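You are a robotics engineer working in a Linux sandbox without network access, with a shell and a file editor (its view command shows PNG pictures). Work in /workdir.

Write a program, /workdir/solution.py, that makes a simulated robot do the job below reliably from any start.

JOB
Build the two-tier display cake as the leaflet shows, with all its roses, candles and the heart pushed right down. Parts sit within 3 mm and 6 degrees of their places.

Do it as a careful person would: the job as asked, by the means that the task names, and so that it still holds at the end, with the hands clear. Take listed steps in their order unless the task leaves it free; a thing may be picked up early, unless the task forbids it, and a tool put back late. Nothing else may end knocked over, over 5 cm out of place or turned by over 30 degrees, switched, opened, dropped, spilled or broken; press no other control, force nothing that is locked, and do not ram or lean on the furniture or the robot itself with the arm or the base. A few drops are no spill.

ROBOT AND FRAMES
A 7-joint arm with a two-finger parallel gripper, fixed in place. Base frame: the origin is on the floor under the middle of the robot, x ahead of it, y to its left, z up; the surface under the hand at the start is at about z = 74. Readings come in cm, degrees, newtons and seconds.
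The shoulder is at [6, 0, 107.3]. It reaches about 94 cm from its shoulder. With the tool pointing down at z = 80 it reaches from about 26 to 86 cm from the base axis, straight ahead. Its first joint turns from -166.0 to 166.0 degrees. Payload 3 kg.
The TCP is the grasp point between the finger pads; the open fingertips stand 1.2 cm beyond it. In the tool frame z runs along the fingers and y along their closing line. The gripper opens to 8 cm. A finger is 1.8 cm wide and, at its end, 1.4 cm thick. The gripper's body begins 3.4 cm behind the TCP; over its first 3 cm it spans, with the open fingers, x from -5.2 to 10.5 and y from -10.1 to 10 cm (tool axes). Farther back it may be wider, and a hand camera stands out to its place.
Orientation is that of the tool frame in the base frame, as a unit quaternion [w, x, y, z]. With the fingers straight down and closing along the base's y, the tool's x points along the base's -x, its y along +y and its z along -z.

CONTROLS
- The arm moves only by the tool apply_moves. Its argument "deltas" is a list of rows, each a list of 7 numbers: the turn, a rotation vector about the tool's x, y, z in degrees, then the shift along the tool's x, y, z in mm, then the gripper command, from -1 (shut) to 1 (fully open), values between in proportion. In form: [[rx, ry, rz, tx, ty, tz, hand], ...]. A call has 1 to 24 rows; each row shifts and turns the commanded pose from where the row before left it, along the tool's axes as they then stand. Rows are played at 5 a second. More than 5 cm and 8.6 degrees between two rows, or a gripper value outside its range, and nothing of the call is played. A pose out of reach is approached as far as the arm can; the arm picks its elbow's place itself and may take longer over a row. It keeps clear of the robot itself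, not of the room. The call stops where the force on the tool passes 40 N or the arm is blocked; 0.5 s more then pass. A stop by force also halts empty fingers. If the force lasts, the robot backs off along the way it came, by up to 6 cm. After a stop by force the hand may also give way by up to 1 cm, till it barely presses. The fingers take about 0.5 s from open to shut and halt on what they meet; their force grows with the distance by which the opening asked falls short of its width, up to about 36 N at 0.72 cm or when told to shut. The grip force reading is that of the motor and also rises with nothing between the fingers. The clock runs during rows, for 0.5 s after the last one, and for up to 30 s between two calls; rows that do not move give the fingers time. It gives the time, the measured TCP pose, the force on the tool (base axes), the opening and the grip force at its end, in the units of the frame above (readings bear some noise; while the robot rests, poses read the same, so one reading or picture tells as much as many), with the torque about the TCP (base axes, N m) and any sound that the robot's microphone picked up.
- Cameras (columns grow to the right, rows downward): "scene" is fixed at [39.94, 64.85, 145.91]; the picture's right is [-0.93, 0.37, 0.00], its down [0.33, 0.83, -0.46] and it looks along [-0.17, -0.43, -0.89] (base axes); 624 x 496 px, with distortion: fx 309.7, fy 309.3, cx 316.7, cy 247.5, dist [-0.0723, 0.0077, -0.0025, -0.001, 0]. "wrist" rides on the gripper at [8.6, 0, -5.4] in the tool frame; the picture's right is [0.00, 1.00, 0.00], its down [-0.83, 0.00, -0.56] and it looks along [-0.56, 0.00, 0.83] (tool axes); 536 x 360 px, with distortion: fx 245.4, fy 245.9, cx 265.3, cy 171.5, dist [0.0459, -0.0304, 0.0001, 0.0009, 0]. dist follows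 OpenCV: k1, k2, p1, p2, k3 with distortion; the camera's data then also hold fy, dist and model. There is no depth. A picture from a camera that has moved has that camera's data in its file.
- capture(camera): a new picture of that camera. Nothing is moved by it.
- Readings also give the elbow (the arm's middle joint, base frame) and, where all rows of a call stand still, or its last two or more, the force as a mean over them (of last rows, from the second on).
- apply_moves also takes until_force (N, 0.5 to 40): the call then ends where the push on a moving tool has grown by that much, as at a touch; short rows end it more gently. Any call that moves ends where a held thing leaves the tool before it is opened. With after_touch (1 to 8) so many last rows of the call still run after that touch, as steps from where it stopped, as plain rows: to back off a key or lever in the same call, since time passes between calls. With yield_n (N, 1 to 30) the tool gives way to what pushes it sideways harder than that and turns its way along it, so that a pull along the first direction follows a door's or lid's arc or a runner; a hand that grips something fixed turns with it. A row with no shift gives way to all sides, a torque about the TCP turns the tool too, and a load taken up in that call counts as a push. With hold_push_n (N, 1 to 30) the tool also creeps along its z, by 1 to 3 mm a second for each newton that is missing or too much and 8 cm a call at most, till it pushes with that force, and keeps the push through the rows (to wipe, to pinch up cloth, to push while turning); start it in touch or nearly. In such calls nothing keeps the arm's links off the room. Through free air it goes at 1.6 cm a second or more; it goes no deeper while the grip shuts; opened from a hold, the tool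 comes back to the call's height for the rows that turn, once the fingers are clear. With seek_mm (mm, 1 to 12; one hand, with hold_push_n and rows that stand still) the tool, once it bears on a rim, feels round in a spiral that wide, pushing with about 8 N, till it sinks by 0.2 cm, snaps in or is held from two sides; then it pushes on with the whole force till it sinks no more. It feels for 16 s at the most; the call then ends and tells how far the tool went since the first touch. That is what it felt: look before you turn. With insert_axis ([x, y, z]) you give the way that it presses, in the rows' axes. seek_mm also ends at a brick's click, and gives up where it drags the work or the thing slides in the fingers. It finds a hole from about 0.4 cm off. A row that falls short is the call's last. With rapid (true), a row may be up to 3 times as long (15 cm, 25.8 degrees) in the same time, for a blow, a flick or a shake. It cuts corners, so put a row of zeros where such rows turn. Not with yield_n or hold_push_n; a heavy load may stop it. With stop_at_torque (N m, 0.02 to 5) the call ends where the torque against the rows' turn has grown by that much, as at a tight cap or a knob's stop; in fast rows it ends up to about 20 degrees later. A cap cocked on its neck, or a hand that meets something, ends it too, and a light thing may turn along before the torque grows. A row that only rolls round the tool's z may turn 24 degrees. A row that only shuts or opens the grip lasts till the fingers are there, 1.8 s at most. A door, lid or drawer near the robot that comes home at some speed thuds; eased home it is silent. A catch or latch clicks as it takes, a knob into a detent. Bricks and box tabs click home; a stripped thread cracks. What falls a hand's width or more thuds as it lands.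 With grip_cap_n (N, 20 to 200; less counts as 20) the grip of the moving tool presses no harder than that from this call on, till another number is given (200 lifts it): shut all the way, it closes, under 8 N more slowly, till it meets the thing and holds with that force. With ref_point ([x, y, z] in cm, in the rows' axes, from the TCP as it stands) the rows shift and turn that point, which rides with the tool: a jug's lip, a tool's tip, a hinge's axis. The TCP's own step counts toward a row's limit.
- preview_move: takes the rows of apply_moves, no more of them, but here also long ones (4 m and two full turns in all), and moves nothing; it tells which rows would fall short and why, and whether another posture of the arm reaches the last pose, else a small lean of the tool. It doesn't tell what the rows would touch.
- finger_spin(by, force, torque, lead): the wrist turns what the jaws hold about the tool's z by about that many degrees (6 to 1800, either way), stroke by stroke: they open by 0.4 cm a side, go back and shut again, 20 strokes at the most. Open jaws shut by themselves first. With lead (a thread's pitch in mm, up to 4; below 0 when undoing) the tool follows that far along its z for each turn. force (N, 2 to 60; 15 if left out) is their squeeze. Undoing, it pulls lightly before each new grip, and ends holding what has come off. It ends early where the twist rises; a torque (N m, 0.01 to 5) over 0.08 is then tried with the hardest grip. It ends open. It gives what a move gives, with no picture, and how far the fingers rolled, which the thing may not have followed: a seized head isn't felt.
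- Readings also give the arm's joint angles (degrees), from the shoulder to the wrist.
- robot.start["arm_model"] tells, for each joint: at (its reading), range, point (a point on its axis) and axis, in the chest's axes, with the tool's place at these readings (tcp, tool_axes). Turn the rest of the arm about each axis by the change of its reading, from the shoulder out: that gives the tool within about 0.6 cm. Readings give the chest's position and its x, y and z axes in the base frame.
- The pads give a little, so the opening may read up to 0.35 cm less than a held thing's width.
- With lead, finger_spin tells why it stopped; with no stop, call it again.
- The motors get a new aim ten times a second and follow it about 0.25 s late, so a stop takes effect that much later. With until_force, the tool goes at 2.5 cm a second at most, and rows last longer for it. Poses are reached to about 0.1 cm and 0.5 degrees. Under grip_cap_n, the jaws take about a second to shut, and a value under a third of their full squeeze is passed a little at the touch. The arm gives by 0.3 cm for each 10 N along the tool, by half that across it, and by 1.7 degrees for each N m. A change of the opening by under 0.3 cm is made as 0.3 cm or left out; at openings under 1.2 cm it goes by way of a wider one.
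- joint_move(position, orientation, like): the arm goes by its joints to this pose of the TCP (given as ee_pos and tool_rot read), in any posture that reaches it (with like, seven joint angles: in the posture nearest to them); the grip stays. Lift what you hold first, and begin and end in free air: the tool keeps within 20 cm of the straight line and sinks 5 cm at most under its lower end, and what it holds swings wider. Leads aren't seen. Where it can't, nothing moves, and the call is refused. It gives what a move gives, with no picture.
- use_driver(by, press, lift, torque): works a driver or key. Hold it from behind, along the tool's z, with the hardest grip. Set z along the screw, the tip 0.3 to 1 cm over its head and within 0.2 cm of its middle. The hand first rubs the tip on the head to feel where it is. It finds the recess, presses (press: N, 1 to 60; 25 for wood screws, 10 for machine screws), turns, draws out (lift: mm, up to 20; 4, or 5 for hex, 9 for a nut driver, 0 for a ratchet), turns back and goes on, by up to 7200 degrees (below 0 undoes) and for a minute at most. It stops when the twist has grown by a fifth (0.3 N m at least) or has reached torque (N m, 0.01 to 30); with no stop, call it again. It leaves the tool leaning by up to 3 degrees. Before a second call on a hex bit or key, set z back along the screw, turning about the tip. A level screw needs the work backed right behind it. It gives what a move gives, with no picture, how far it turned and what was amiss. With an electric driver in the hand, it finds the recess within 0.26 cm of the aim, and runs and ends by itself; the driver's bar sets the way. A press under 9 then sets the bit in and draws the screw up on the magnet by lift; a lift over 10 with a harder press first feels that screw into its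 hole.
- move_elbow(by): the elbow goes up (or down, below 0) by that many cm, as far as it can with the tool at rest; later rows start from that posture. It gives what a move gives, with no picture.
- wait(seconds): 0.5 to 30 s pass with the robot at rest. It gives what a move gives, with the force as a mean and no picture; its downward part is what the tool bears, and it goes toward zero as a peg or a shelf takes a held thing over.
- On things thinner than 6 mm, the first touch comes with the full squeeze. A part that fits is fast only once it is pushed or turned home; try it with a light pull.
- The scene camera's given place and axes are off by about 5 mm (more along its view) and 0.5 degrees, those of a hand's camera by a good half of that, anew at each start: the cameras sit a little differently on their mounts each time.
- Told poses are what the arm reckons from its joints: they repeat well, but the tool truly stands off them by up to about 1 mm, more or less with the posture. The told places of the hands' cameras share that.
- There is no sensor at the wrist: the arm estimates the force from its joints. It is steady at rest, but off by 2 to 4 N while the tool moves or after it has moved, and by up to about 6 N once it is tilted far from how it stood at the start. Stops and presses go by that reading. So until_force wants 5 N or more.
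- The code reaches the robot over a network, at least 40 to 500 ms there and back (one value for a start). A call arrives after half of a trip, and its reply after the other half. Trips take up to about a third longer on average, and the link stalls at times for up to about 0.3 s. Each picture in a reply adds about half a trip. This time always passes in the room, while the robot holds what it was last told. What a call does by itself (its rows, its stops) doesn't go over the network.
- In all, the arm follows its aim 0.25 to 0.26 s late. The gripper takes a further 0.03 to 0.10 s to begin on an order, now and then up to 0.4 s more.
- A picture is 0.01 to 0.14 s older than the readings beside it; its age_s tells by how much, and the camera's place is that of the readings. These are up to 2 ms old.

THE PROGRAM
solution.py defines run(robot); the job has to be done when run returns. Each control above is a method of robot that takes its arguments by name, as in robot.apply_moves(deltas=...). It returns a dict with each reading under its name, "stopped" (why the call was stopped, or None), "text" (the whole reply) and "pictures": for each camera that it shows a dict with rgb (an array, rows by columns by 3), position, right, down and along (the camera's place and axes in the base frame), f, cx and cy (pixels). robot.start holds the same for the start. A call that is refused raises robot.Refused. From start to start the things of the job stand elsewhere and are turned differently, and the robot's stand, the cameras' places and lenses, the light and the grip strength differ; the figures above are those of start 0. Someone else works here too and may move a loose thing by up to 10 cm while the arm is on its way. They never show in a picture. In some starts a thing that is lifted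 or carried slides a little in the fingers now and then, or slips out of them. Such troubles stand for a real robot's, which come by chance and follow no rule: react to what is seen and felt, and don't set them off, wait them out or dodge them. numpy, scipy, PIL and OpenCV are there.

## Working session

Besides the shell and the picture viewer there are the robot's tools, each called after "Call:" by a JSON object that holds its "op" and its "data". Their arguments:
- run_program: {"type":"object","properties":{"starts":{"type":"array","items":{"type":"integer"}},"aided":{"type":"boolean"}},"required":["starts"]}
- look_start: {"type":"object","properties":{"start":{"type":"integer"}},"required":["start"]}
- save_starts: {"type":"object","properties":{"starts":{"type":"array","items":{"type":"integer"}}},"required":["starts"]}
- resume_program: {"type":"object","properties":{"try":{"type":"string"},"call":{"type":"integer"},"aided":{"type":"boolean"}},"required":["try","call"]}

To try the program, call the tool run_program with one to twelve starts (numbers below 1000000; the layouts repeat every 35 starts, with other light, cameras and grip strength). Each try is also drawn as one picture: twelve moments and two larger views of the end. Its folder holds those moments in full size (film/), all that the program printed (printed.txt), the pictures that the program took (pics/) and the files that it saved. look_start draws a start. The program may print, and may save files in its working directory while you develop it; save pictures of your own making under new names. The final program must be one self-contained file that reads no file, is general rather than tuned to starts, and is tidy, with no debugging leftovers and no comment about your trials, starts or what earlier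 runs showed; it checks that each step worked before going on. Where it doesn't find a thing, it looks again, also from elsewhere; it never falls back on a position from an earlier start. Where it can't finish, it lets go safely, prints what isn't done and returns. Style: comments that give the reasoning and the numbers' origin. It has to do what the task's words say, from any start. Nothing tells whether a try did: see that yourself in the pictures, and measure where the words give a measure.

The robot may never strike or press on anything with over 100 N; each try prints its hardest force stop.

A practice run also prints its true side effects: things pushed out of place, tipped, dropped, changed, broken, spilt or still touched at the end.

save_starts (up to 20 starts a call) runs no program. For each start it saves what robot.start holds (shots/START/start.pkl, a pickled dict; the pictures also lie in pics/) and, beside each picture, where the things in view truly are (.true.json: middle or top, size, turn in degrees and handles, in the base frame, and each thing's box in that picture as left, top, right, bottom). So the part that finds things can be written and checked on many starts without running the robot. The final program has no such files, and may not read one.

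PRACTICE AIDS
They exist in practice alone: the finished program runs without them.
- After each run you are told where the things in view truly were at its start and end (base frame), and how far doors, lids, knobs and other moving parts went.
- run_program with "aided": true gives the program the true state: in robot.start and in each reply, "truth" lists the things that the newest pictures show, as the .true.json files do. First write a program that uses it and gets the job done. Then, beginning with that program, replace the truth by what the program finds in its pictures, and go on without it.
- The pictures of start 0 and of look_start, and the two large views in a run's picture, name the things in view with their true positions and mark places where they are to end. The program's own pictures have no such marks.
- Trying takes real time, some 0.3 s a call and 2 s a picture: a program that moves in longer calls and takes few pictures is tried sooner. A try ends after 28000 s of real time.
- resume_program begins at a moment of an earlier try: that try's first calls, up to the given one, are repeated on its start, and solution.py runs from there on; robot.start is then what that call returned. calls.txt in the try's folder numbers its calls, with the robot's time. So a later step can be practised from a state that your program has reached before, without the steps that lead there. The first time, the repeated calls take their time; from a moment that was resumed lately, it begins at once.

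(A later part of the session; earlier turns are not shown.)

```bash
cd /workdir; cat dev/p6.py
```

```text
# --------------------------------------------------------------------------------------
# Finding out what stands where
# --------------------------------------------------------------------------------------

# What is sought on the table, and how many. Big things come first: they hide the small.
KIT = {"tier": 1, "plate": 1, "block": 1, "bar": 1, "riser": 1,
       "pillar": 4, "heart": 1, "rose": 4, "candle": 4}
LEAFLET_ORDER = ("rose", "pillar", "plate", "tier", "heart", "candle")
HOLDERS = ("block", "bar", "riser")


def convincing(fit, enough=0.87):
    """Two thirds of the outline on edges and the right colours; nearly all, for white on white."""
    return fit.support + 1.25 * np.clip(fit.contrast, 0, 0.2) > enough


def upright(thing):
    return thing.kind in ("rose", "candle") and thing.axis[2] > 0.95


def overlap(thing, others, pieces=None):
    """Whether a thing would take up the same space as another, judged by so many pieces."""
    def within(a, b):
        return gap(np.array([body.mean(0) for body in a.bodies[:pieces]]), b.solids) < -0.1

    return any(within(thing, other) or within(other, thing) for other in others)


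def hole_marks(thing, view, turns=range(-16, 17, 2)):
    """The holes that a view shows (own frame) and their pixels: they tell a round thing's turn."""
    view, (height, holes, bores) = view.in_frame_of(thing), HOLES[thing.kind]
    holes, pixels = sight_holes(view, UP * height, 0.0, holes, bores, 0.8, turns)[:2]
    return (spot_points(view, holes + UP * height), pixels) if len(holes) else None


def find_leaflet(views, cake):
    """The leaflet leans back, by about 27 degrees, behind the cake and square to its holes."""
    covered = [view.shadow(cake.bodies, 2) for view in views]
    sheet = Sheet(cake.p, 48, 0.5, cake.R)
    maps, seen = blend(sheet, views, covered, ["white"])
    best = (0.15, None)
    for away in AXES:
        along, across = sheet.x * away[0] + sheet.y * away[1], sheet.x * away[1] - sheet.y * away[0]
        strip = seen & (np.abs(across) < 18)
        for foot in np.arange(14, 42, 0.5):
            before, behind = (maps["white"][strip & (np.abs(along - foot - by) < 1.6)]
                              for by in (-1.7, 1.7))
            if min(len(before), len(behind)) > 60 and behind.mean() - before.mean() > best[0]:
                R = cake.R @ frame(UP, np.cross(away, UP)) @ turn([1, 0, 0], -27)
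                best = (behind.mean() - before.mean(), Thing("leaflet", cake.point(away * foot), R))
    if best[1] is None:
        return None
    return Fit(best[1], views, np.array([4, 0.7, 0.05, 1.5, 0.2, 5]), cake.solids,
               (12, 8, 4, 2, 2), frame(UP, best[1].R[:, 0]), best[1].p).thing


def wall(cake, side, distance):
    away = side * cake.R[:, 0]
    return Box(cake.p + away * (distance + 50), frame(UP, away), (100, 500, 500))


def find_walls(views, cake):
    """Side walls: a long straight line at which the dark table gives way to something light."""
    walls, feet = [], np.arange(24, 86)
    for side in (1, -1):
        points = cake.point([[(side * foot, y, 0) for y in range(-35, 36)] for foot in feet])
        steps = False
        for view in views:
            pixels = view.project(points)
            light = np.where(view.shows(pixels), view.read(view.rgb.mean(2), pixels), np.nan)
            steps = steps | (np.minimum(light[4:-3], light[7:]) > 1.25 * light[:-7])
        # 28 cm of it at least: no round or loose thing has so long an edge.
        foot = np.argmax(steps.sum(1))
        if steps[foot].sum() >= 28:
            walls.append(wall(cake, side, feet[foot]))
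    return walls


class Eyes:
    """Takes the pictures and keeps the scene up to date with them."""

    def __init__(self, arm, pilot, scene):
        self.arm, self.pilot, self.scene = arm, pilot, scene
        self.mount, self.gains = np.zeros(6), np.ones(3)
        self.vanished = []  # parts as they were last known
        self.doubted = []  # places at which a neighbour was missed: one new survey settles each
        self.refuted = []  # places at which a close look did not find the part that was expected
        self.side_walls = []

    def look(self, past_load=False):
        arm = self.arm
        picture = arm.robot.capture(camera="wrist")["pictures"]["wrist"]
        view = View(picture, self.mount, self.gains)
        view.hide_fingers(arm.p, arm.R, arm.width)
        if past_load and self.scene.held:
            view.hidden |= view.shadow(self.scene.held.moved(arm.p, arm.R).bodies, 5)
        keep(self, picture, view)  #DBG
        return view

    def look_at(self, target, distance, slants=(0, 15, 30), avoid=(), wide=None):
        for extra in (0, 4, 9, 16):
            pose = self.pilot.viewpoint(target, distance + extra, slants, avoid, wide)
            if pose:
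                self.pilot.travel(*pose)
                return self.look(past_load=True)
        raise Setback("no place to look at %s from" % np.round(target))

    def overview(self, places, distance=44):
        """Views from above places that are given across and beyond the cake."""
        views, cake = [], self.scene.cake
        for across, beyond in places:
            target = cake.point([across, beyond, 0])
            try:
                views.append(self.look_at(target, distance, wide=cake.R[:, 0]))
            except Setback:
                # Some of these places may be out of reach; a stop, though, is for the job.
                self.arm.must(not self.arm.stopped)
        if not views:
            raise Setback("the hand can't get high over the table")
        return views

    def set_cake(self, centre, yaw):
        """The cake's frame has its y along the row of holes that leads away from the robot."""
        toward = self.scene.fixtures[0].R[:, 1] if self.scene.fixtures else centre - SHOULDER
        yaw = azimuth(toward) - 90 + wrap(yaw - azimuth(toward), 90)
        self.scene.stack = [Thing("cake", at_height(centre, TABLE), turn(UP, yaw))]

    def fixed_view(self):
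        return View(self.arm.robot.capture(camera="scene")["pictures"]["scene"])

    def find_cake(self, views):
        """Takes the cake from the best of some views, in which six of its eight holes must show."""
        spot, score = max(map(spot_cake, views), key=lambda found: found[1])
        ahead = azimuth(spot[0] if score > 3.5 else self.arm.p)
        for side in (0, 35, -35, 70, -70):
            if score > 5.5:
                break
            # The room is not known yet: the hand stays near the base, and its camera looks out.
            out = heading(ahead + side)
            p, R = at_height(SHOULDER + 33 * out, TABLE + 40), frame(-UP, -out)
            if best_posture(p, R) is not None:
                self.pilot.travel(p, R, best_posture(p, R))
                spot, score = max(map(spot_cake, (self.look(), self.fixed_view())),
                                  key=lambda found: found[1])
        if score <= 5.5:
            raise Setback("the cake is not seen")
        self.set_cake(*spot)

    def get_bearings(self):
        """Finds the cake, the leaflet and the walls, and calibrates the hand camera."""
        arm, scene = self.arm, self.scene
        fixed = self.fixed_view()
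        scene.walls = [Can(fixed.place - 2 * UP, fixed.place + 10 * UP, 6)]
        self.find_cake([fixed, self.look()])
        # Until the walls have been seen, the arm keeps to the width that the kit is spread over.
        scene.walls += [wall(scene.cake, side, 54) for side in (1, -1)]
        views = self.overview([(0, -4)])
        self.find_cake(views)
        leaflet = find_leaflet(views, scene.cake)
        scene.fixtures = [leaflet] if leaflet else []
        view = self.look_at(scene.cake.point(UP * CAKE_HEIGHT), 22)
        self.find_cake([view])
        # The cake's bare middle is the grey card: in plain light it reads (200, 188, 166).
        top = scene.cake.point(UP * CAKE_HEIGHT)
        cream = np.median(Sheet(top, 2.5, 0.25).draw(view, view.rgb)[0], (0, 1)) / self.gains
        gains = np.array([200, 188, 166]) / cream
        self.gains = gains / gains.mean() * np.clip(gains.mean(), 0.85, 1.25)
        # Four views, the hand rolled a quarter turn between them, tell mount from place.
        p, R = top + 9 * UP, frame(-UP, SHOULDER - top)
        R = R @ turn(UP, 100 - best_posture(p, R)[6])
        self.pilot.travel(p, R, best_posture(p, R))
        views = [self.look()]
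        for _ in range(3):
            arm.must(arm.glide(p, arm.R @ turn(UP, -90), turn_pace=20))
            views.append(self.look())
        self.mount, centre, yaw, miss = calibrate(views, top, scene.cake.yaw)
        log("cal", self.mount[:3], centre, yaw, miss, "gains", gains, "leaflet", leaflet and (scene.cake.R.T @ (leaflet.p - scene.cake.p), angle_between(leaflet.axis, UP)))  #DBG
        if miss > 0.8:
            self.mount = np.zeros(6)
            raise Setback("the views of the cake don't agree")
        self.set_cake(centre, yaw)

    # ---- the loose things ---------------------------------------------------------------

    def missing(self, kind):
        scene = self.scene
        have = scene.mounted(kind) + scene.lying_about(kind)
        return KIT[kind] - len(have) - bool(scene.held and scene.held.kind == kind)

    def credible(self, fit):
        """A light rim can pass for a part: where a close look said no, more proof is wanted."""
        doubts = sum(dist(fit.thing.middle, place) < 4 for place in self.refuted)
        return convincing(fit, 0.87 + 0.08 * min(doubts, 2))

    def adopt(self, fits, pieces=None):
        """Adds the best of some fits to the scene, as far as such things are missing."""
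        log(" ", fits and fits[0].thing.kind, " ".join("%.2f/%.2f" % (f.support, f.contrast) for f in fits))  #DBG
        for fit in sorted(filter(self.credible, fits), key=lambda fit: -fit.merit):
            thing = fit.thing
            if self.missing(thing.kind) > 0 and not overlap(thing, self.scene.things(), pieces) \
                    and thing.corners[:, 2].min() > TABLE - 0.5:
                self.scene.loose.append(thing)

    def find(self, kind, views, known):
        """Adds the things of a kind that the views show where they were, or on the table."""
        scene = self.scene
        fits = [Fit(thing, views, ON_SURFACE, scene.solids()) for thing in known
                if thing.kind == kind and self.missing(kind) > 0]
        # What shows only weakly in its old place has to compete with the finds of a new search.
        self.adopt([fit for fit in fits if fit.support > 0.8])
        if self.missing(kind) > 0:
            # The robot's own white base is in the pictures, too.
            guesses = [guess for guess in search(kind, views, scene.things(), scene.cake.p, 64)
                       if np.linalg.norm(guess.p[:2]) > 24]
            spans = WIDE if kind in HOLDERS else NEAR
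            self.adopt(fits + [Fit(guess, views, ON_SURFACE, scene.solids(), spans)
                               for guess in guesses[:3 * self.missing(kind) + 3]])

    def find_standing(self, views):
        """Adds the roses and candles that stand in the block's holes."""
        scene = self.scene
        for block in scene.lying_about("block"):
            fits = [max((Fit(Thing(kind, site), views, STANDING, scene.solids())
                         for kind in ("rose", "candle")), key=lambda fit: fit.merit)
                    for site in block.point(BLOCK_SITES)]
            log("  sites", " ".join("%s%.2f/%.2f" % (f.thing.kind[0], f.support, f.contrast) for f in fits))  #DBG
            for fit in sorted(filter(convincing, fits), key=lambda fit: -fit.merit):
                if self.missing(fit.thing.kind) > 0:
                    scene.loose.append(fit.thing)

    def survey(self):
        """Looks over the whole table, and again from nearer places while a part is missing."""
        scene, views, known = self.scene, [], self.scene.loose
        for places, distance in (([(0, -4), (-28, -4), (26, -6)], 44),
                                 ([(14, 13), (-14, 13), (-36, 6), (-18, -22), (18, -22)], 34)):
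            views += self.overview(places, distance)
            self.track_cake(views)
            # What fell on the cake shows too little from up here: only a close look strikes it off.
            scene.loose = [thing for thing in known if thing.middle[2] > CAKE_TOP]
            for kind in KIT:
                self.find(kind, views, known)
                if kind == "block":
                    self.find_standing(views)
                if kind == "riser" and self.missing(kind):
                    # It is hidden under the plate.
                    scene.loose += [Thing(kind, at_height(plate.p, TABLE))
                                    for plate in scene.lying_about("plate")
                                    if TABLE + 1 < plate.p[2] < TABLE + 5]
            self.side_walls = self.side_walls or find_walls(views, scene.cake)
            scene.walls[1:] = self.side_walls or scene.walls[1:]
            log("walls", [(scene.cake.R.T @ (w.centre - 50 * w.axes[:, 0] - scene.cake.p))[:2] for w in scene.walls[1:]])  #DBG
            log("survey missing", {k: self.missing(k) for k in KIT if self.missing(k)}, [(t.kind, *np.round(scene.cake.R.T @ (t.middle - scene.cake.p)).astype(int).tolist()) for t in scene.loose])  #DBG
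            if not any(self.missing(kind) for kind in LEAFLET_ORDER):
                break
        self.vanished += [thing for thing in known if not overlap(thing, scene.loose)]

    def hunt(self, kind, place, guesses=()):
        """Looks from three sides for a part near a place: it may lie on or against something."""
        scene, views = self.scene, []
        heights = {"block": 3, "bar": 3, **{name: HOLES[name][0] for name in HOLES}}
        tops = sorted(thing.p[2] + heights[thing.kind] for thing in scene.things()
                      if thing.kind in heights and apart(thing.middle, place) < 12)
        middle = (max(tops, default=TABLE) - TABLE) / 2
        for slants in ((0, 15, 30), (30, 40, 20), (30, 40, 20)):
            views.append(self.look_at(at_height(place, TABLE + middle), 27 + middle, slants,
                                      [view.place for view in views]))
        guesses = list(guesses)
        for surface in [TABLE, TABLE + 1.5] + tops:
            guesses += search(kind, views, scene.things(), place, 16, surface, 0.12)[:2]
        if kind == "rose":
            # Its round head tells little of how it lies.
            ways = [np.eye(3)] + [frame(heading(a) + 0.5 * UP) for a in range(0, 360, 45)]
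            guesses += [Thing(kind, guess.point(UP * 3.3) - 3.3 * R[:, 2], R)
                        for guess in guesses[::2] for R in ways]
        else:
            guesses += [guess.moved(0, turn(heading(guess.yaw), by), guess.middle)
                        for guess in guesses for by in (-30, 30)]
        fits = [Fit(guess, views, ANY_POSE, scene.solids(), (14, 10) + WIDE) for guess in guesses]
        # Only its main piece has to be free: its spike may have gone into a hole.
        self.adopt(sorted(fits, key=lambda fit: -fit.merit)[:5], pieces=1)
        log("hunt", kind, place, "missing", self.missing(kind), [(t.middle, err(t)) for t in scene.lying_about(kind)[-1:]])  #DBG

    def find_again(self, part, guesses=()):
        """Finds a part that fell or was laid down: it may have rolled."""
        self.vanished.append(part)
        self.hunt(part.kind, part.middle, [part, *guesses])
        if self.missing(part.kind):
            self.survey()
        return self.scene.nearest(part)

    def seek(self, kind):
        """The last resort: close looks where such a part was, on the cake, and all round it."""
        scene = self.scene
        places = [thing.middle for thing in self.vanished[::-1] if thing.kind == kind][:3]
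        places += [thing.p for thing in scene.lying_about("block") + [scene.cake]]
        places += [scene.cake.p + 24 * heading(a) for a in range(0, 360, 45)]
        for place in places:
            try:
                self.hunt(kind, place)
            except Setback:
                self.arm.must(not self.arm.stopped)
            if scene.lying_about(kind):
                return
        raise Setback("no %s is to be seen" % kind)

    def refit(self, thing, views, slack, but=None):
        """A known thing fitted anew. On the white plate, the tier shows best by its holes."""
        marks = hole_marks(thing, views[0]) if thing in self.scene.mounted("tier") else None
        return Fit(thing, views, slack, self.scene.solids((thing, but)), WIDE, marks=marks)

    def confirm(self, thing, views, by_holes=True):
        """A loose part as near views show it, unless hidden; a setback if it isn't there."""
        spin = 0.4 if abs(thing.axis[2]) < 0.95 or thing.kind == "block" else 0.001
        slack = STANDING if upright(thing) else ON_SURFACE * [0.4, 0.4, 1, 1, 1, spin]
        fit = self.refit(thing, views, slack)
        log("  confirm", thing.kind, "%.2f/%.2f/%d" % (fit.support, fit.contrast, fit.count), fit.thing.middle - thing.middle, err(fit.thing))  #DBG
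        if fit.count < 12:
            return thing
        # The tier's holes are checked as well, so that half of its outline will do.
        if not (convincing(fit) or thing.kind == "tier" and by_holes and fit.support > 0.45):
            if thing.middle[2] > CAKE_TOP and thing in self.scene.loose:
                self.scene.loose.remove(thing)
                self.vanished.append(thing)
            elif thing.kind in SPIKED and not upright(thing):
                self.refuted.append(thing.middle)
            raise Setback("the %s is not where it was" % thing.kind)
        seen = self.by_holes(fit.thing, views[-1]) if by_holes else fit.thing
        return self.scene.replace(thing, seen)

    def by_holes(self, thing, view):
        """The plate's and the tier's turn show only in their holes, which also place them best."""
        if thing.kind not in HOLES:
            return thing
        view, (height, holes, bores) = view.in_frame_of(thing), HOLES[thing.kind]
        turns = range(-45, 45, 2)
        holes, pixels, _, yaw = sight_holes(view, UP * height, 0.0, holes, bores, 0.6, turns)
        if len(holes) < (2 if thing.kind == "plate" else 4):
            raise Setback("the %s's holes are not seen" % thing.kind)
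        # The plate's rim is a better mark of its middle than its two to four holes.
        anchor = 200 if thing.kind == "plate" else 0

        def misses(x):
            return [*hole_misses(view, holes, pixels, at_height(x, height), x[2]), *anchor * x[:2]]

        fit = least_squares(misses, [0, 0, yaw])
        log("    holes", len(holes), fit.x, "rms %.2f" % np.sqrt(np.mean(fit.fun ** 2)))  #DBG
        return Thing(thing.kind, thing.point(level(fit.x)), thing.R @ turn(UP, fit.x[2]))

    def inspect(self, part):
        """A loose part as a close look shows it."""
        scene = self.scene
        top = at_height(part.middle, part.corners[:, 2].max())
        view = self.look_at(top, 19, (25, 35, 15) if part.kind == "candle" else (0, 15, 30))
        if part.kind == "pillar":
            # End for end, a pillar looks much the same from afar: its collars change places.
            turned = part.moved(0, turn(UP, 180), part.point(UP * 4.96))
            fits = [self.refit(guess, [view], ON_SURFACE * 0.4, part) for guess in (part, turned)]
            part = scene.replace(part, max(fits, key=lambda fit: fit.merit).thing)
            log("  ends", ["%.2f" % f.merit for f in fits])  #DBG
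        part = self.confirm(part, [view])
        self.check_neighbours(part, view)
        return part

    def check_neighbours(self, part, view):
        """Measures the things within the hand's sweep anew; a setback if one has been moved."""
        for other in self.scene.loose:
            # The riser hides under the plate, and what stands in the block goes with that.
            if other is part or other.kind == "riser" or upright(other) \
                    or dist(other.middle, part.middle) > 22:
                continue
            fit = self.refit(other, [view], ON_SURFACE * [0.2, 0.2, 1, 1, 1, 0.2])
            if fit.count < 40 or any(dist(other.middle, place) < 1 for place in self.doubted):
                continue
            if not convincing(fit, 0.6) or dist(fit.thing.middle, other.middle) > 1.5:
                log("  neighbour", other.kind, "%.2f/%.2f/%d" % (fit.support, fit.contrast, fit.count), err(other))  #DBG
                self.doubted.append(other.middle)
                raise Setback("the %s has been moved" % other.kind)
            if convincing(fit):
                self.scene.replace(other, fit.thing)

    # ---- the cake and what stands on it -------------------------------------------------

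    def track_cake(self, views):
        """Follows the cake, by its outline, if someone has moved it. Tells whether so."""
        scene = self.scene
        others = [thing for thing in scene.things() if thing not in scene.stack]
        screens = [solid for thing in scene.things((scene.cake,)) for solid in thing.solids]
        slack = ON_SURFACE * [1, 1, 1, 1, 1, 0.01]
        fit = Fit(scene.cake, views, slack, screens)
        log("  cake %.2f/%.2f/%d" % (fit.support, fit.contrast, fit.count), fit.thing.p - scene.cake.p)  #DBG
        if fit.support < 0.6:
            guesses = search("cake", views, others, scene.cake.p, 14)[:3]
            fits = [fit] + [Fit(guess, views, slack) for guess in guesses]
            fit = max(fits, key=lambda fit: fit.merit)
        moved = fit.support > 0.45 and dist(fit.thing.p, scene.cake.p) > 0.7
        if moved:
            scene.move_stack(fit.thing.p - scene.cake.p)
        return moved

    def landmarks(self, view, turns):
        """Pairs of where marks on the top of the stack were thought to be and are seen."""
        scene = self.scene
        for plate in scene.mounted("plate"):
            if not scene.mounted("tier"):
                fit = Fit(plate, [view], np.array([0.5, 0.5, 0.02, 0.2, 0.2, 0.1]))
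                log("  plate %.2f/%.2f/%d" % (fit.support, fit.contrast, fit.count))  #DBG
                return [(plate.p, fit.thing.p)] if fit.support > 0.6 else []
        base = (scene.mounted("tier") or [scene.cake])[0]
        height, holes, bores = HOLES[base.kind]
        top, pairs = base.point(UP * height), []
        parts = [thing for thing in scene.stack if abs(thing.p[2] + 2.5 - top[2]) < 1]
        free = np.array([all(apart(part.p, mouth) > 1 for part in parts)
                         for mouth in base.point(holes)])
        if free.any():
            sights = sight_holes(view, top, base.yaw, holes[free], bores[free], 0.8, turns)
            for hole, pixel in zip(*sights[:2]):
                mouth = base.point(hole + UP * height)
                depth = spot_points(view, mouth[None])[0, 2]
                pairs.append((mouth, view.on_level(pixel, depth)[0]))
        if len(pairs) < 2 + (base is scene.cake):
            # Most holes are filled by now: the roses serve instead, or the candles and the rim.
            on_tier = [base] + scene.mounted("candle")
            for thing in scene.mounted("rose") if base is scene.cake else on_tier:
                fit = Fit(thing, [view], STANDING * [1, 1, 1, 0.1, 0.1, 1], scene.solids([thing]))
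                if fit.support > 0.6:
                    pairs.append((thing.p, fit.thing.p))
        return pairs

    def locate_stack(self):
        """Measures, from straight above, where the top of the stack is now."""
        scene, used, turns, carried = self.scene, [], range(-4, 5, 2), False
        for _ in range(4):
            base = (scene.mounted("tier") or scene.mounted("plate") or [scene.cake])[0]
            # From 14 cm the plate's rim stands out beyond the cake's, against the dark table.
            distance = {"cake": 22, "plate": 14, "tier": 17}[base.kind]
            view = self.look_at(base.point(UP * HOLES[base.kind][0]), distance, avoid=used)
            if base.kind != "plate" and self.track_cake([view]):
                self.turn_stack(view)
                carried = True
                continue
            pairs = self.landmarks(view, turns)
            if pairs:
                thought, seen = (np.array(side)[:, :2] for side in zip(*pairs))
                a, b = thought - thought.mean(0), seen - seen.mean(0)
                # The 3 cm squared keep the turn as it was where there is but one mark.
                by = np.arctan2((a[:, 0] * b[:, 1] - a[:, 1] * b[:, 0]).sum(), (a * b).sum() + 3)
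                log("  stack", len(pairs), seen.mean(0) - thought.mean(0), "turn %.2f" % np.degrees(by), "res %.2f" % np.abs(b - a @ about_z(by)[:2, :2].T).max())  #DBG
                if np.abs(b - a @ about_z(by)[:2, :2].T).max() < 0.25:
                    # A small shift is the top's own, within its play; the cake is far heavier.
                    shift = seen.mean(0) - thought.mean(0)
                    whole = carried or np.linalg.norm(shift) > 0.4
                    scene.move_stack(shift, np.degrees(by), at_height(thought.mean(0), 0),
                                     0 if whole else scene.stack.index(base))
                    return
            used.append(view.place)
            carried |= self.track_cake(self.overview([(0, -4)]))
        raise Setback("the cake's holes are not found")

    def turn_stack(self, view):
        """After the cake was moved: the turn that puts its roses on red, else its holes on dark."""
        scene = self.scene
        base = (scene.mounted("tier") or [scene.cake])[0]
        if base is scene.cake and scene.mounted("rose"):
            heads = np.vstack([rose.bodies[0] for rose in scene.mounted("rose")]) - base.p
            by = max(range(-44, 45), key=lambda by: view.read(
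                view.classes["red"], view.project(base.p + heads @ turn(UP, by).T)).sum())
        else:
            height, holes, bores = HOLES[base.kind]
            by = lock_holes(view, view.rgb.mean(2), base.point(UP * height), base.yaw, holes, bores,
                            1.0, range(-44, 45, 2))[1] - base.yaw
        scene.move_stack(np.zeros(3), by, base.p)
```

```bash
cd /workdir; cat tmp/q11.py; cat dev/x14.py; cat dev/dbg.py; sed -n 60,274p dev/p5.py
```

```text
import sys; sys.argv=['x']
src=open('tmp/vw.py').read().split("if __name__")[0]; exec(src)
import time,os
for d in sorted(glob.glob('runs/06[78]_*'))+sorted(glob.glob('runs/061_*'))+sorted(glob.glob('runs/053_*')):
    name=d.split('/')[1]
    n=[int(l.split('/')[0]) for l in open(d+'/log.txt') if ' centre [' in l]
    if not n: continue
    V=views(name); v=V[n[-1]]; j=job_at(v); heart=j.scene.mounted('heart')[0]; t=time.time()
    slack=np.array([0.15,0.15,0.1,1.5,1.5,8])
    fits=[j.eyes.refit(heart.moved(0,turn(UP,by),heart.p),[v],slack,heart) for by in range(-84,85,12)]
    f=max(fits,key=lambda f:f.merit); ok=sorted([round(g.merit,2) for g in fits if abs(wrap(g.thing.yaw-f.thing.yaw,180))>5])[-1]
    print(name,'sup %.2f merit %.2f next %.2f n %d'%(f.support,f.merit,ok,f.count),'turn %.1f'%wrap(f.thing.yaw-j.scene.cake.yaw,180),err(f.thing),'%.1fs'%(time.time()-t))
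_cg = Job.check_grip
def check_grip(self, view, sunk=None):
    k = self.scene.held.kind; st = D.setdefault('inj', {})
    if k in SPIKED and st.get(k, 0) < 2 and not self.borrowed(k) and (k != 'pillar' or len(self.scene.mounted(k)) >= 2) and (k != 'candle' or len(self.scene.mounted(k)) >= 2):
        if sunk is None and st.get(k, 0) == 0:
            _cg(self, view); h = self.scene.held
            self.scene.held = h.moved(np.array([0, 0.0, 0]) + 1.1 * unit(np.cross(h.axis, [0, 1, 0]))); st[k] = 1; log("INJECT", k)
        elif sunk is not None: st[k] = 2
        return False
    return _cg(self, view, sunk)
Job.check_grip = check_grip

import pickle, time
np.set_printoptions(precision=2, suppress=True, linewidth=220)
NM = {'pillar': 'cake pillar', 'heart': 'heart topper', 'rose': 'sugar rose', 'tier': 'top tier', 'plate': 'separator plate', 'candle': 'cake candle', 'cake': 'display cake'}
D = dict(truth=[], n=0, calls=0, job=None, clock=0)
def log(*a):
    with open("log.txt", "a") as f: _print("%3d/%3d" % (D["n"] - 1, D["calls"]), *[x for x in a if not (isinstance(x, str) and x == "")], file=f)
def err(t, R=np.eye(3)):
    c = [u for u in D["truth"] if u["name"] == NM.get(t.kind)]
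    if not c: return "-"
    m = t.point(UP * {"rose": 2.1, "pillar": 4.15, "candle": 4.35, "heart": 4.75, "tier": 2.75, "plate": 0.6}.get(t.kind, 0))
    u = min(c, key=lambda u: np.linalg.norm(u["centre"] - m)); s = "e%s t%.0f/%d" % (R.T @ (m - u["centre"]), angle_between(t.axis, UP), u["tilt"])
    if t.kind in ("plate", "tier"): s += " y%.1f" % wrap(t.yaw - u["yaw"], 90)
    elif u["tilt"] > 45: s += " y%.1f" % wrap(azimuth(-t.axis) - 90 - u["yaw"])
    elif t.kind == "heart": s += " y%.1f" % wrap(t.yaw - u["yaw"], 180)
    return s
def keep(eyes, picture, view):
    a, s = eyes.arm, eyes.scene; pack = lambda g: [(t.kind, t.p, t.R) for t in g]
    with open("views.pkl", "ab") as f:
        pickle.dump(dict(pic=dict(picture), p=a.p, R=a.R, q=a.q, w=a.width, mount=eyes.mount, gains=eyes.gains, truth=D["truth"], call=D["calls"], walls=[w.__dict__ for w in s.walls],
                         fixtures=pack(s.fixtures), stack=pack(s.stack), loose=pack(s.loose), held=pack([s.held] if s.held else [])), f)
    D["n"] += 1
class Spy:
    def __init__(s, robot): s.r = robot
    def __getattr__(s, name):
        f = getattr(s.r, name)
        if name in ("start", "Refused"): return f
        def g(**k):
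            D["calls"] += 1; r = f(**k)
            if name == "capture": D["truth"] = r.get("truth", [])
            t = [l for l in r.get("text", "").split("\n") if "sound" in l or "heard" in l or "thud" in l]
            if t or (r.get("stopped") and "until_force" not in k): log("    !", name, r.get("stopped"), t)
            return r
        return g
def debug(job, robot): job.arm.robot = Spy(robot); D["job"] = job
_print = print
def print(*a):
    t = " ".join(map(str, a))
    if t.startswith("Trying"): D.setdefault("sb", []).append(t[14:54]); return
    from collections import Counter
    _print(t, *["| %dx %s" % (n, k) for k, n in Counter(D.pop("sb", [])).items()])
def verdict(robot):
    T = {}
    for cam in ("scene", "wrist"):
        for u in robot.capture(camera=cam).get("truth", []): T[u["name"], tuple(np.round(u["centre"], 1))] = u
    T = list(T.values()); c = [u for u in T if u["name"] == "display cake"]
    if not c: return
    C, yaw, out = np.array(c[0]["centre"]), c[0]["yaw"], {}
    H = np.vstack([ROSE_HOLES, PILLAR_HOLES]) @ turn(UP, yaw).T; P = [np.array(u["centre"]) - C for u in T if u["name"] in (NM["rose"], NM["pillar"])]
    pr = [(h, level(p)) for p in P for h in H if np.linalg.norm(level(p) - h) < 0.4] + [(np.zeros(3), np.zeros(3))]
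    if len(pr) > 3:
        x = least_squares(lambda x: np.ravel([turn(UP, x[2]) @ h + level(x) - p for h, p in pr]), [0, 0, 0.]).x; C = C + level(x); yaw += x[2]
    R = turn(UP, yaw); c[0] = dict(c[0], yaw=yaw)
    seats = dict(rose=ROSE_HOLES + UP * 81.9, pillar=PILLAR_HOLES + UP * 83.9, plate=[UP * 87.8], tier=[UP * 90.35], heart=[UP * 95.5], candle=TIER_HOLES[1:] + UP * 95.0)
    for k, S in seats.items():
        us = [u for u in T if u["name"] == NM[k]]; e = [min(np.linalg.norm(R.T @ (u["centre"] - level(C)) - s) for s in S) for u in us]
        if us: out[k] = "%s%d %.2f t%d" % (k[:2], len(us), max(e), max(u["tilt"] for u in us)) + (" y%.0f" % wrap(us[0]["yaw"] - c[0]["yaw"], 180 if k == "heart" else 90) if k in ("plate", "tier", "heart") else "")
    _print("VERDICT", " | ".join(out.values()))
def crashed():
    import traceback; t = traceback.format_exc(); log(t); D["cr"] = D.get("cr", 0) + 1
    if D["cr"] < 2: _print("CRASH", [l.strip()[:110] for l in t.split("\n") if "line" in l][-2:], t.split("\n")[-2][:150])
_run = run
def run(robot):
    try: _run(robot); verdict(robot)
    except Exception:
        import traceback; t = traceback.format_exc(); log(t); _print("CRASH", [l.strip()[:110] for l in t.split("\n") if "line" in l][-2:], t.split("\n")[-2][:150])
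            fingers = np.vstack([fingers, self.scene.held.corners])
        fingers = fingers @ R.T + p
        near = [solid for thing in work for solid in thing.solids]
        clear = min(gap(np.vstack([fingers, body]), self.scene.solids(work), enough),
                    gap(body, near, enough), body[:, 2].min() - TABLE)
        # The solids of a loose plate or tier are too plain to show where the fingers go in.
        near = [solid for thing in work for solid in thing.solids
                if thing.kind not in ("plate", "tier") or thing in self.scene.stack]
        return clear, min(fingers[:, 2].min() - TABLE, gap(fingers, near, 99))

    def in_the_open(self, p, R, margin=2.5):
        """Clear of what is known, and 7 cm up: above a low thing that was moved or not seen."""
        clear, height = self.room(p, R, self.arm.width)
        return clear >= margin and height >= 7

    def slide(self, posture, poses):
        """The postures along a straight move, or None where the arm can't follow it."""
        track, solids = [], self.scene.solids()
        for p, R in poses:
            posture = follow(posture, p, R)
            if posture is None or arm_gap(posture, solids) < 0.5:
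                return None
            track.append(posture)
        return track

    def exits(self, p, R, posture):
        """Places in the open that a straight move joins to a pose, as (length, posture)."""
        inward = unit(level(SHOULDER - p))
        first = min(self.room(p, R, self.arm.width))
        if self.in_the_open(p, R):
            yield 0.0, posture
        aside = np.cross(UP, inward)
        for way in (UP, -R[:, 2], unit(UP + 0.6 * inward), unit(0.4 * UP + inward),
                    unit(UP - 0.6 * inward), unit(UP + 2 * aside), unit(UP - 2 * aside)):
            q = posture
            for length in (1.5, 3, 5, 7.5, 10, 13, 16, 20, 24, 29, 34):
                there = p + way * length
                track = self.slide(q, [(there, R)])
                if not track or min(self.room(there, R, self.arm.width)) < min(first - 0.05, 1):
                    break
                q = track[0]
                if self.in_the_open(there, R):
                    yield length + (0 if way is UP else 2), q

    def swing_is_free(self, start, end):
        solids = self.scene.solids()
        count = int(np.abs(end - start).max() / 3) + 2
        for t in sorted(np.linspace(0, 1, count), key=lambda t: abs(t - 0.5)):
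            q = start + (end - start) * t
            # The real path may differ a little from the planned one, most in its middle.
            margin = 2.4 + 0.5 * min(1, 6 * min(t, 1 - t))
            if not self.in_the_open(*forward(q), margin) or arm_gap(q, solids) < 1.5:
                return False
        return True

    def line_is_free(self, p, R, posture):
        arm = self.arm
        vector = turn_vector(arm.R.T @ R)
        count = int(max(dist(p, arm.p) / 1.5, angle_of(arm.R.T @ R) / 6)) + 1
        poses = [(arm.p + (p - arm.p) * t, arm.R @ turn_by(vector * t))
                 for t in np.linspace(0, 1, count + 1)]
        rooms = [min(self.room(*pose, arm.width)) for pose in poses]
        if min(rooms) < min(rooms[0] - 0.05, rooms[-1] - 0.05, 2.0):
            return False
        if apart(p, arm.p) > 12 and not self.in_the_open(*poses[count // 2]):
            return False
        track = self.slide(arm.q, poses)
        return (track is not None and np.abs(track[-1] - posture).max() < 30
                and max(strain(q) for q in track) < max(strain(arm.q), strain(posture)) + 2)

    def route(self, p, R, posture):
        """The postures between which to swing, on the way from here to a pose."""
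        arm = self.arm
        outs, ins = list(self.exits(arm.p, arm.R, arm.q)), list(self.exits(p, R, posture))
        pairs = sorted((a + b, i, j) for i, (a, _) in enumerate(outs)
                       for j, (b, _) in enumerate(ins))
        for _, i, j in pairs[:150:2] + pairs[150::9]:
            if self.swing_is_free(outs[i][1], ins[j][1]):
                return [outs[i][1], ins[j][1]]
        # Else by way of a folded posture, high and near the base.
        for _, out in outs[::-3]:
            for _, into in ins[::-3]:
                folded = np.array([(out[0] + into[0]) / 2, -15, 0, 115, 0, 90,
                                   (out[6] + into[6]) / 2])
                if self.swing_is_free(out, folded) and self.swing_is_free(folded, into):
                    return [out, folded, into]
        raise Setback("there is no free way to %s" % np.round(p))

    def leaves_leeway(self, start, goal):
        """Whether a swing is still free if the tool takes the shortest way, in place or in turn.

        Swings are planned with evenly turning joints, but joint_move promises only its ends.
        """
        (p0, R0), (p1, R1) = forward(start), forward(goal)
        vector, solids = turn_vector(R0.T @ R1), self.scene.solids()
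        for t in np.linspace(0, 1, 13)[1:-1]:
            q = start + (goal - start) * t
            p, R = forward(q)
            bow, twist = dist(p, p0 + (p1 - p0) * t), angle_of(R.T @ R0 @ turn_by(vector * t))
            # A twist carries the wrist, 30 cm behind the TCP, farthest; 1 cm is to be left over.
            needed = bow + 30 * np.radians(twist) + 1
            clear, height = self.room(p, R, self.arm.width, enough=needed)
            if bow > 9 or min(clear, height - 4, arm_gap(q, solids)) < needed:
                return False
        return True

    def swing(self, goal, depth=0):
        """joint_move, in halves where it might stray into something or is refused."""
        start = self.arm.q
        if depth > 2 or self.leaves_leeway(start, goal):
            log("    deep swing", self.leaves_leeway(start, goal)) if depth > 2 else 0  #DBG
            try:
                return self.arm.must(self.arm.swing_to(goal))
            except self.arm.robot.Refused as refusal:
                log("    refused", depth, start, goal, str(refusal)[:300])  #DBG
                if depth > 2:
                    raise Setback("the arm can't swing there") from refusal
        self.swing((start + goal) / 2, depth + 1)
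        self.swing(goal, depth + 1)

    def swing_over(self, p, R, posture):
        """Goes out into the open, and swings from there to the open near a pose."""
        arm = self.arm
        for _ in range(6):
            out, *way = self.route(p, R, posture)
            if dist(forward(out)[0], arm.p) > 0.5:
                arm.must(arm.glide(forward(out)[0]))
            log("    posture off by %.0f" % np.abs(arm.q - out).max(), self.swing_is_free(arm.q, way[0])) if np.abs(arm.q - out).max() > 8 else 0  #DBG
            # The arm picks its elbow's place itself, and from another posture than the foreseen
            # one the hand takes quite another path: each swing is checked as it will really be.
            while way and (np.abs(arm.q - out).max() < 1 or self.swing_is_free(arm.q, way[0])):
                out = way.pop(0)
                self.swing(out)
                log("    swing ends off by %.0f" % np.abs(arm.q - out).max()) if np.abs(arm.q - out).max() > 4 else 0  #DBG
            if not way:
                return
            log("    new route")  #DBG
        raise Setback("the arm does not take the planned postures")

    def travel(self, p, R, posture):
        """Takes the hand to a pose by a free way."""
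        arm = self.arm
        if angle_of(arm.R.T @ R) > 60 or not self.line_is_free(p, R, posture):
            self.swing_over(p, R, posture)
        if dist(p, arm.p) > 0.3 or angle_of(arm.R.T @ R) > 1.5:
            arm.must(arm.glide(p, R))

    def viewpoint(self, target, distance, slants, avoid, wide):
        """An easy pose from which the camera sees `target` in the middle of its picture.

        `avoid` lists camera places that were used already: a new view should differ.
        `wide` is a direction that the picture's long side should follow, or None.
        """
        choices, solids = [], self.scene.solids()
        for slant in slants:
            for side in range(0, 360, 45) if slant else [0]:
                out = UP * np.cos(np.radians(slant)) + heading(side) * np.sin(np.radians(slant))
                eye = target + out * distance
                if any(angle_between(out, used - target) < 20 for used in avoid):
                    continue
                hidden = 6 * (gap(np.linspace(target + 5.5 * out, eye, 20), solids) < 0.5)
                for roll in range(0, 360, 20):
                    # Aimed 7 degrees off, since the fingers fill the picture's lower edge.
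                    R = frame(-out, heading(roll)) @ turn([1, 0, 0], -7) @ CAMERA_AXES.T
                    p = eye - R @ CAMERA_PLACE
                    q = best_posture(p, R)
                    if q is not None:
                        cost = (strain(q) + np.abs(q - self.arm.q).max() / 60 + hidden
                                + abs(slant - slants[0]) / 6)
                        if wide is not None:
                            cost += 8 * (1 - abs(R[:, 1] @ wide))
                        choices.append((cost, p, R, q))
        for _, p, R, q in sorted(choices, key=lambda c: c[0]):
            if min(self.room(p, R, self.arm.width)) > 2.5 and arm_gap(q, solids) > 2:
                return p, R, q
        return None

    def choose(self, candidates, opening, work, rise, stroke=None):
        """The best of some working poses, each given as (cost, p, R), or None.

        The hand must be able to come straight down to it from `rise` above, keeping 3 mm from
        all things but the fingers' own work, which they need only miss. With a `stroke`, what
        it holds counts as a finger, and it must also be able to go that way and up again.
        """
        best, tall = None, [solid for solid in self.scene.solids() if solid.size > 3.4]
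        for prior, p, R in sorted(candidates, key=lambda c: c[0]):
            if best and prior >= best.cost:
                break
            # A rough test first, for speed: a few points of the hand against the big things.
            if gap(HAND_BODY[::11] @ R.T + p, tall, 0.3) < 0.3:
                continue
            prior += 3 * sum(dist(p, other.p) < 1.5 and angle_of(R.T @ other.R) < 15
                             for other in self.shunned)
            q = best_posture(p, R)
            if q is None or (best and prior + strain(q) / 2 >= best.cost):
                continue
            poses = [(p + UP * h, R) for h in np.linspace(0, rise, int(rise / 1.5) + 2)]
            onward = [] if stroke is None else ([(p + stroke * t, R) for t in (0.25, 0.5, 0.75)]
                                                + [(above + stroke, R) for above, _ in poses])
            least = 3.0
            for number, pose in enumerate(poses + onward):
                clear, close = self.room(*pose, opening, work, laden=bool(onward))
                least = min(least, clear if close > 0.08 or number >= len(poses) else 0)
                if least < 0.3:
                    break
            track = least >= 0.3 and self.slide(q, onward) is not None and self.slide(q, poses)
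            if track:
                cost = prior + max(strain(q), strain(track[-1])) / 2 + 3 * max(0, 1.2 - least) ** 2
                if (not best or cost < best.cost) and any(self.exits(*poses[-1], track[-1])):
                    best = Station(cost, p, R, opening, rise, track[-1])
        return best


# A working pose, the fingers' opening, and the posture of the arm `rise` cm above the pose.
Station = namedtuple("Station", "cost p R opening rise posture")
```

```bash
cd /workdir; sed -n 1,130p dev/p4.py; grep -n "def " dev/p2.py dev/p5.py | head -60
```

```text
# --------------------------------------------------------------------------------------
# The things' shapes, as convex pieces (cm, measured on close pictures and by touch)
# --------------------------------------------------------------------------------------

class Turned:
    """A round piece, given by (height, radius) along the thing's own z."""

    def __init__(self, colour, *profile):
        self.colour = colour
        heights, radii = np.array(profile, float).T
        self.low, self.high, self.radius = heights[0], heights[-1], radii.max()
        circle = np.array([heading(a) for a in range(0, 360, 18 if self.radius < 2 else 6)])
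        self.corners = np.vstack([circle * r + UP * z for z, r in profile])

    def solid(self, p, R):
        return Can(p + R[:, 2] * self.low, p + R[:, 2] * self.high, self.radius)


class Angular:
    """Any other convex piece, given by its corners."""

    def __init__(self, colour, corners):
        self.colour, self.corners = colour, corners

    def solid(self, p, R):
        low, high = self.corners.min(0), self.corners.max(0)
        return Box(p + R @ (low + high) / 2, R, high - low)


def brick(colour, length, width, height):
    return Angular(colour, box_skin((-length / 2, length / 2), (-width / 2, width / 2),
                                    (0, height), 4))


def heart_half(side):
    """A round lobe with the heart's point, 0.84 thick."""
    circle = map(heading, range(0, 360, 20))
    edge = [(side * 0.87 + 0.88 * x, 8.67 + 0.88 * z) for x, z, _ in circle] + [(0, 6.56)]
    return Angular("gold", np.array([(x, y, z) for x, z in edge for y in (-0.42, 0.42)]))


# Spiked parts have their origin at the spike's tip, the others in the middle of their foot.
# The first piece has the colour that the thing is sought by.
SHAPES = {
    "rose": [Turned("red", (2.8, 1.16), (3.3, 1.3), (3.8, 1.19), (4.1, 0.88)),
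             Turned("green", (2.4, 0.85), (2.75, 1.26), (2.8, 1.26)),
             Turned("white", (0, 0.05), (0.47, 0.27), (2.4, 0.27))],
    "pillar": [Turned("white", (3.17, 0.85), (6.72, 0.85)),
               Turned("white", (0.04, 0.3), (0.45, 0.5), (2.45, 0.5)),
               Turned("white", (2.45, 1.1), (2.97, 1.1), (3.17, 0.85)),
               Turned("white", (6.72, 0.85), (6.97, 1.1), (7.48, 1.1)),
               Turned("white", (7.48, 0.4), (8.15, 0.4), (8.36, 0.25))],
    "candle": [Turned("orange", (3.5, 0.55), (8.4, 0.55), (8.73, 0.3)),
               Turned("white", (2.6, 0.76), (3.5, 0.76)),
               Turned("white", (0, 0.05), (0.38, 0.24), (2.6, 0.24))],
    "heart": [heart_half(1), heart_half(-1),
              Turned("gold", (2.75, 0.23), (6.9, 0.23)),
              Turned("gold", (2.4, 0.67), (2.75, 0.67)),
              Turned("gold", (0, 0.05), (0.4, 0.21), (2.4, 0.21))],
    "plate": [Turned("white", (0, 7.5), (0.4, 7.5)), Turned("white", (0.4, 5.5), (1.2, 5.5))],
    "tier": [Turned("pink", (5.4, 4.3), (5.9, 4.3)), Turned("pale", (0, 5), (5, 5), (5.3, 4.85)),
             Turned("pale", (5.35, 4.78), (5.6, 4.87), (5.85, 4.72))],
    "cake": [Turned("white", (1.2, 9.9), (8.2, 9.9)), Turned("white", (0, 11.8), (1.2, 11.8))],
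    "block": [brick("wood", 15, 15, 3)],
    "bar": [brick("wood", 20, 4.5, 3)],
    "riser": [Turned("wood", (0, 3.8), (3, 3.8))],
    "leaflet": [brick("white", 42, 0.4, 29.7)]}


class Thing:
    """A thing of one of these shapes, with the place and the axes of its own frame."""

    def __init__(self, kind, p, R=np.eye(3)):
        self.kind, self.p, self.R = kind, np.asarray(p, float), R
        self.pieces = SHAPES[kind]

    def point(self, local):
        return self.p + np.asarray(local, float) @ self.R.T

    def moved(self, shift, R=np.eye(3), about=np.zeros(3)):
        return Thing(self.kind, about + R @ (self.p - about) + shift, R @ self.R)

    def seen_from(self, p, R):
        """The same thing in the frame of a tool that stands at p, R."""
        return self.moved(-R.T @ p, R.T)

    @property
    def axis(self):
        return self.R[:, 2]

    @property
    def yaw(self):
        return azimuth(self.R[:, 0])

    @cached_property
    def bodies(self):
        return [self.point(piece.corners) for piece in self.pieces]

    @cached_property
    def corners(self):
        return np.vstack(self.bodies)

    @cached_property
    def middle(self):
        corners = np.vstack([piece.corners for piece in self.pieces])
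        return self.point((corners.min(0) + corners.max(0)) / 2)

    @cached_property
    def solids(self):
        return [piece.solid(self.p, self.R) for piece in self.pieces]


# --------------------------------------------------------------------------------------
# Fitting a shape's outline to the edges in pictures
# --------------------------------------------------------------------------------------

# How far off a first guess may be (cm and degrees, in the base's axes).
ON_SURFACE = np.array([2, 2, 0.02, 0.3, 0.3, 15])
ANY_POSE = np.array([2, 2, 2, 25, 25, 25])
STANDING = np.array([0.6, 0.6, 0.05, 1, 1, 1])
# Pixels within which edges are sought, pass by pass.
NEAR, WIDE = (6, 4, 3, 2, 2), (10, 6, 4, 3, 2, 2)


def outline(thing, view, screens):
    """Visible points on a thing's outline: own-frame places, outward normals, their pieces."""
    found, hulls = [], []
    for number, body in enumerate(thing.bodies):
dev/p2.py:14:    def __init__(self, robot):
dev/p2.py:19:    def note(self, reply):
dev/p2.py:28:    def play(self, rows, **options):
dev/p2.py:38:    def must(self, arrived):
dev/p2.py:42:    def glide(self, p, R=None, pace=3.0, turn_pace=6.0, ease=True, **options):
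dev/p2.py:63:    def shift(self, by, **options):
dev/p2.py:66:    def settle(self, p, R):
dev/p2.py:73:    def feel(self, by, force=5.0, pace=0.1):
dev/p2.py:87:    def swing_to(self, posture):
dev/p2.py:95:    def set_opening(self, opening):
dev/p2.py:99:    def squeeze(self, newtons=200):
dev/p2.py:108:def ramp(values, zero, one):
dev/p2.py:112:def colour_classes(rgb):
dev/p2.py:142:    def __init__(self, picture, mount=np.zeros(6), gains=1.0):
dev/p2.py:156:    def classes(self):
dev/p2.py:159:    def remount(self, mount):
dev/p2.py:163:    def in_frame_of(self, thing):
dev/p2.py:169:    def project(self, points):
dev/p2.py:181:    def rays(self, pixels):
dev/p2.py:186:    def on_level(self, pixels, z):
dev/p2.py:190:    def read(self, image, pixels):
dev/p2.py:199:    def shadow(self, bodies, margin):
dev/p2.py:209:    def hide_fingers(self, p, R, opening):
dev/p2.py:216:    def shows(self, pixels):
dev/p2.py:226:    def __init__(self, centre, half, step, axes=np.eye(3)):
dev/p2.py:233:    def draw(self, view, image):
dev/p2.py:237:    def point(self, row, column):
dev/p2.py:242:def disc_kernel(radius):
dev/p2.py:248:def peaks(score, spacing, least, most):
dev/p5.py:10:    def __init__(self):
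dev/p5.py:15:    def cake(self):
dev/p5.py:18:    def things(self, but=()):
dev/p5.py:21:    def solids(self, but=()):
dev/p5.py:24:    def mounted(self, kind):
dev/p5.py:27:    def lying_about(self, kind):
dev/p5.py:30:    def nearest(self, like):
dev/p5.py:35:    def replace(self, old, new):
dev/p5.py:40:    def move_stack(self, shift, degrees=0.0, about=np.zeros(3), first=0):
dev/p5.py:49:    def __init__(self, arm, scene):
dev/p5.py:53:    def room(self, p, R, opening, work=(), laden=True, enough=3.0):
dev/p5.py:70:    def in_the_open(self, p, R, margin=2.5):
dev/p5.py:75:    def slide(self, posture, poses):
dev/p5.py:85:    def exits(self, p, R, posture):
dev/p5.py:104:    def swing_is_free(self, start, end):
dev/p5.py:115:    def line_is_free(self, p, R, posture):
dev/p5.py:130:    def route(self, p, R, posture):
dev/p5.py:148:    def leaves_leeway(self, start, goal):
dev/p5.py:166:    def swing(self, goal, depth=0):
dev/p5.py:180:    def swing_over(self, p, R, posture):
dev/p5.py:199:    def travel(self, p, R, posture):
dev/p5.py:207:    def viewpoint(self, target, distance, slants, avoid, wide):
dev/p5.py:237:    def choose(self, candidates, opening, work, rise, stroke=None):
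```

```bash
cd /workdir; sed -n 10,104p dev/p2.py; sed -n 1,59p dev/p5.py; cat runs/0[5-6]*/log.txt | grep "in hand kept" | awk '{for(i=1;i<=NF;i++) if($i=="kept") k=$(i+1); s=($0~/SLIP/); if(k<0.6) print k, s}' | sort | uniq -c | awk '{printf "%s:%s(slip%s) ", $2,$1,$3}'; cat runs/0[5-6]*/log.txt | grep -c "in hand kept"
```

```text
class Arm:
    """The robot's controls in base-frame terms, with the newest readings."""

    def __init__(self, robot):
        self.robot = robot
        self.opening = 8.0
        self.note(robot.start)

    def note(self, reply):
        self.p = np.array(reply["ee_pos"], float)
        w, x, y, z = reply["tool_rot"]
        self.R = Rotation.from_quat([x, y, z, w]).as_matrix()
        self.q = np.array(reply["joint angles"], float)
        self.width = float(reply["gripper_width"])
        self.force = np.array(reply.get("mean force") or reply["wrist_force"], float)  #DBG
        self.stopped = reply.get("stopped")

    def play(self, rows, **options):
        """Plays rows of (turn, shift); tells whether they all ran."""
        hand = self.opening / 4 - 1
        rows = [[float(v) for v in row] + [float(hand)] for row in rows]
        for first in range(0, len(rows), 24):
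            self.note(self.robot.apply_moves(deltas=rows[first:first + 24], **options))
            if self.stopped:
                return False
        return True

    def must(self, arrived):
        if not arrived:
            raise Setback("the arm was stopped: %s" % self.stopped)

    def glide(self, p, R=None, pace=3.0, turn_pace=6.0, ease=True, **options):
        """A straight move at `pace` cm and `turn_pace` degrees a row at most."""
        start, origin = self.p, self.R
        vector = np.zeros(3) if R is None else turn_vector(origin.T @ R)
        count = max(dist(p, start) / pace, np.degrees(np.linalg.norm(vector)) / turn_pace, 1)
        # Easing makes the fastest row 1.5 times the mean. Each call, of 24 rows at most, ends
        # at rest, so a long move is eased call by call.
        ease = ease and count > 1
        count *= 1.5 if ease else 1
        calls = int(np.ceil(count / 24))
        t = np.linspace(0, 1, int(np.ceil(count / calls)) + 1)
        t = t * t * (3 - 2 * t) if ease else t
        for call in range(calls):
            shares = (call + t) / calls
            rows = [[*np.degrees(vector * step),
                     *(10 * step * (p - start) @ origin @ turn_by(vector * share))]
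                    for share, step in zip(shares, np.diff(shares))]
            if not self.play(rows, **options):
                return False
        return True

    def shift(self, by, **options):
        return self.glide(self.p + by, **options)

    def settle(self, p, R):
        """Takes out what a move left over (poses are reached to about 0.1 cm, 0.5 degrees)."""
        for _ in range(2):
            if dist(p, self.p) < 0.03 and angle_of(self.R.T @ R) < 0.3:
                break
            self.glide(p, R, pace=0.5, turn_pace=2)

    def feel(self, by, force=5.0, pace=0.1):
        """Moves slowly until something pushes back; tells whether it did.

        The force reading errs by up to 4 N on the move, so a touch counts only if it repeats.
        """
        goal, R, last = self.p + by, self.R, None
        for _ in range(5):
            if self.glide(goal, R, pace=pace, ease=False, until_force=force):
                return False
            if force > 8 or (last is not None and dist(self.p, last) < 0.12):
                break
            last = self.p
        return True

    def swing_to(self, posture):
        p, R = forward(posture)
        x, y, z, w = Rotation.from_matrix(R).as_quat()
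        self.note(self.robot.joint_move(position=[float(v) for v in p],
                                        orientation=[float(v) for v in (w, x, y, z)],
                                        like=[float(v) for v in posture]))
        return not self.stopped

    def set_opening(self, opening):
        self.opening = float(np.clip(opening, 0, 8))
        self.play([[0] * 6] * 2)

    def squeeze(self, newtons=200):
        self.opening = 0.0
        self.play([[0] * 6] * 3, grip_cap_n=newtons)


# --------------------------------------------------------------------------------------


# --------------------------------------------------------------------------------------
# Getting about without touching anything
# --------------------------------------------------------------------------------------

class Scene:
    """What is known of the table. `stack` is the cake with all that has been put on it."""

    def __init__(self):
        self.walls, self.fixtures, self.stack, self.loose = [], [], [], []
        self.held = None  # in the tool's frame

    @property
    def cake(self):
        return self.stack[0]

    def things(self, but=()):
        return [thing for thing in self.fixtures + self.stack + self.loose if thing not in but]

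    def solids(self, but=()):
        return self.walls + [solid for thing in self.things(but) for solid in thing.solids]

    def mounted(self, kind):
        return [thing for thing in self.stack if thing.kind == kind]

    def lying_about(self, kind):
        return [thing for thing in self.loose if thing.kind == kind]

    def nearest(self, like):
        """The loose thing of the same kind that lies nearest to another, or None."""
        return min(self.lying_about(like.kind), default=None,
                   key=lambda thing: dist(thing.middle, like.middle))

    def replace(self, old, new):
        for group in (self.stack, self.loose):
            group[:] = [new if thing is old else thing for thing in group]
        return new

    def move_stack(self, shift, degrees=0.0, about=np.zeros(3), first=0):
        """Moves the stack, from its thing number `first` upward."""
        self.stack[first:] = [thing.moved(level(shift), turn(UP, degrees), about)
                              for thing in self.stack[first:]]


class Pilot:
    """Plans and makes free moves among the things of the scene."""

    def __init__(self, arm, scene):
        self.arm, self.scene = arm, scene
        self.shunned = []  # stations at which something went wrong

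    def room(self, p, R, opening, work=(), laden=True, enough=3.0):
        """The hand's clearance from everything, and that of its fingers from their work.

        The things in `work`, and the table, are known well: the fingers may go close to them.
        """
        fingers, body = finger_points(opening), HAND_BODY @ R.T + p
        if laden and self.scene.held:
0.02:1(slip1) 0.05:1(slip1) 0.07:1(slip0) 0.08:1(slip1) 0.11:1(slip1) 0.13:1(slip0) 0.14:1(slip0) 0.17:1(slip0) 0.18:1(slip1) 0.19:1(slip1) 0.21:1(slip0) 0.21:2(slip1) 0.22:1(slip1) 0.23:1(slip1) 0.30:1(slip0) 0.36:1(slip0) 0.37:1(slip1) 0.38:1(slip0) 0.38:1(slip1) 0.39:1(slip0) 0.40:2(slip1) 0.43:2(slip1) 0.45:1(slip1) 0.47:1(slip0) 0.47:2(slip1) 0.49:1(slip0) 0.49:2(slip1) 0.50:1(slip1) 0.51:2(slip0) 0.51:2(slip1) 0.52:1(slip1) 0.54:2(slip1) 0.55:1(slip1) 0.57:1(slip1) 0.59:1(slip1) 840
```

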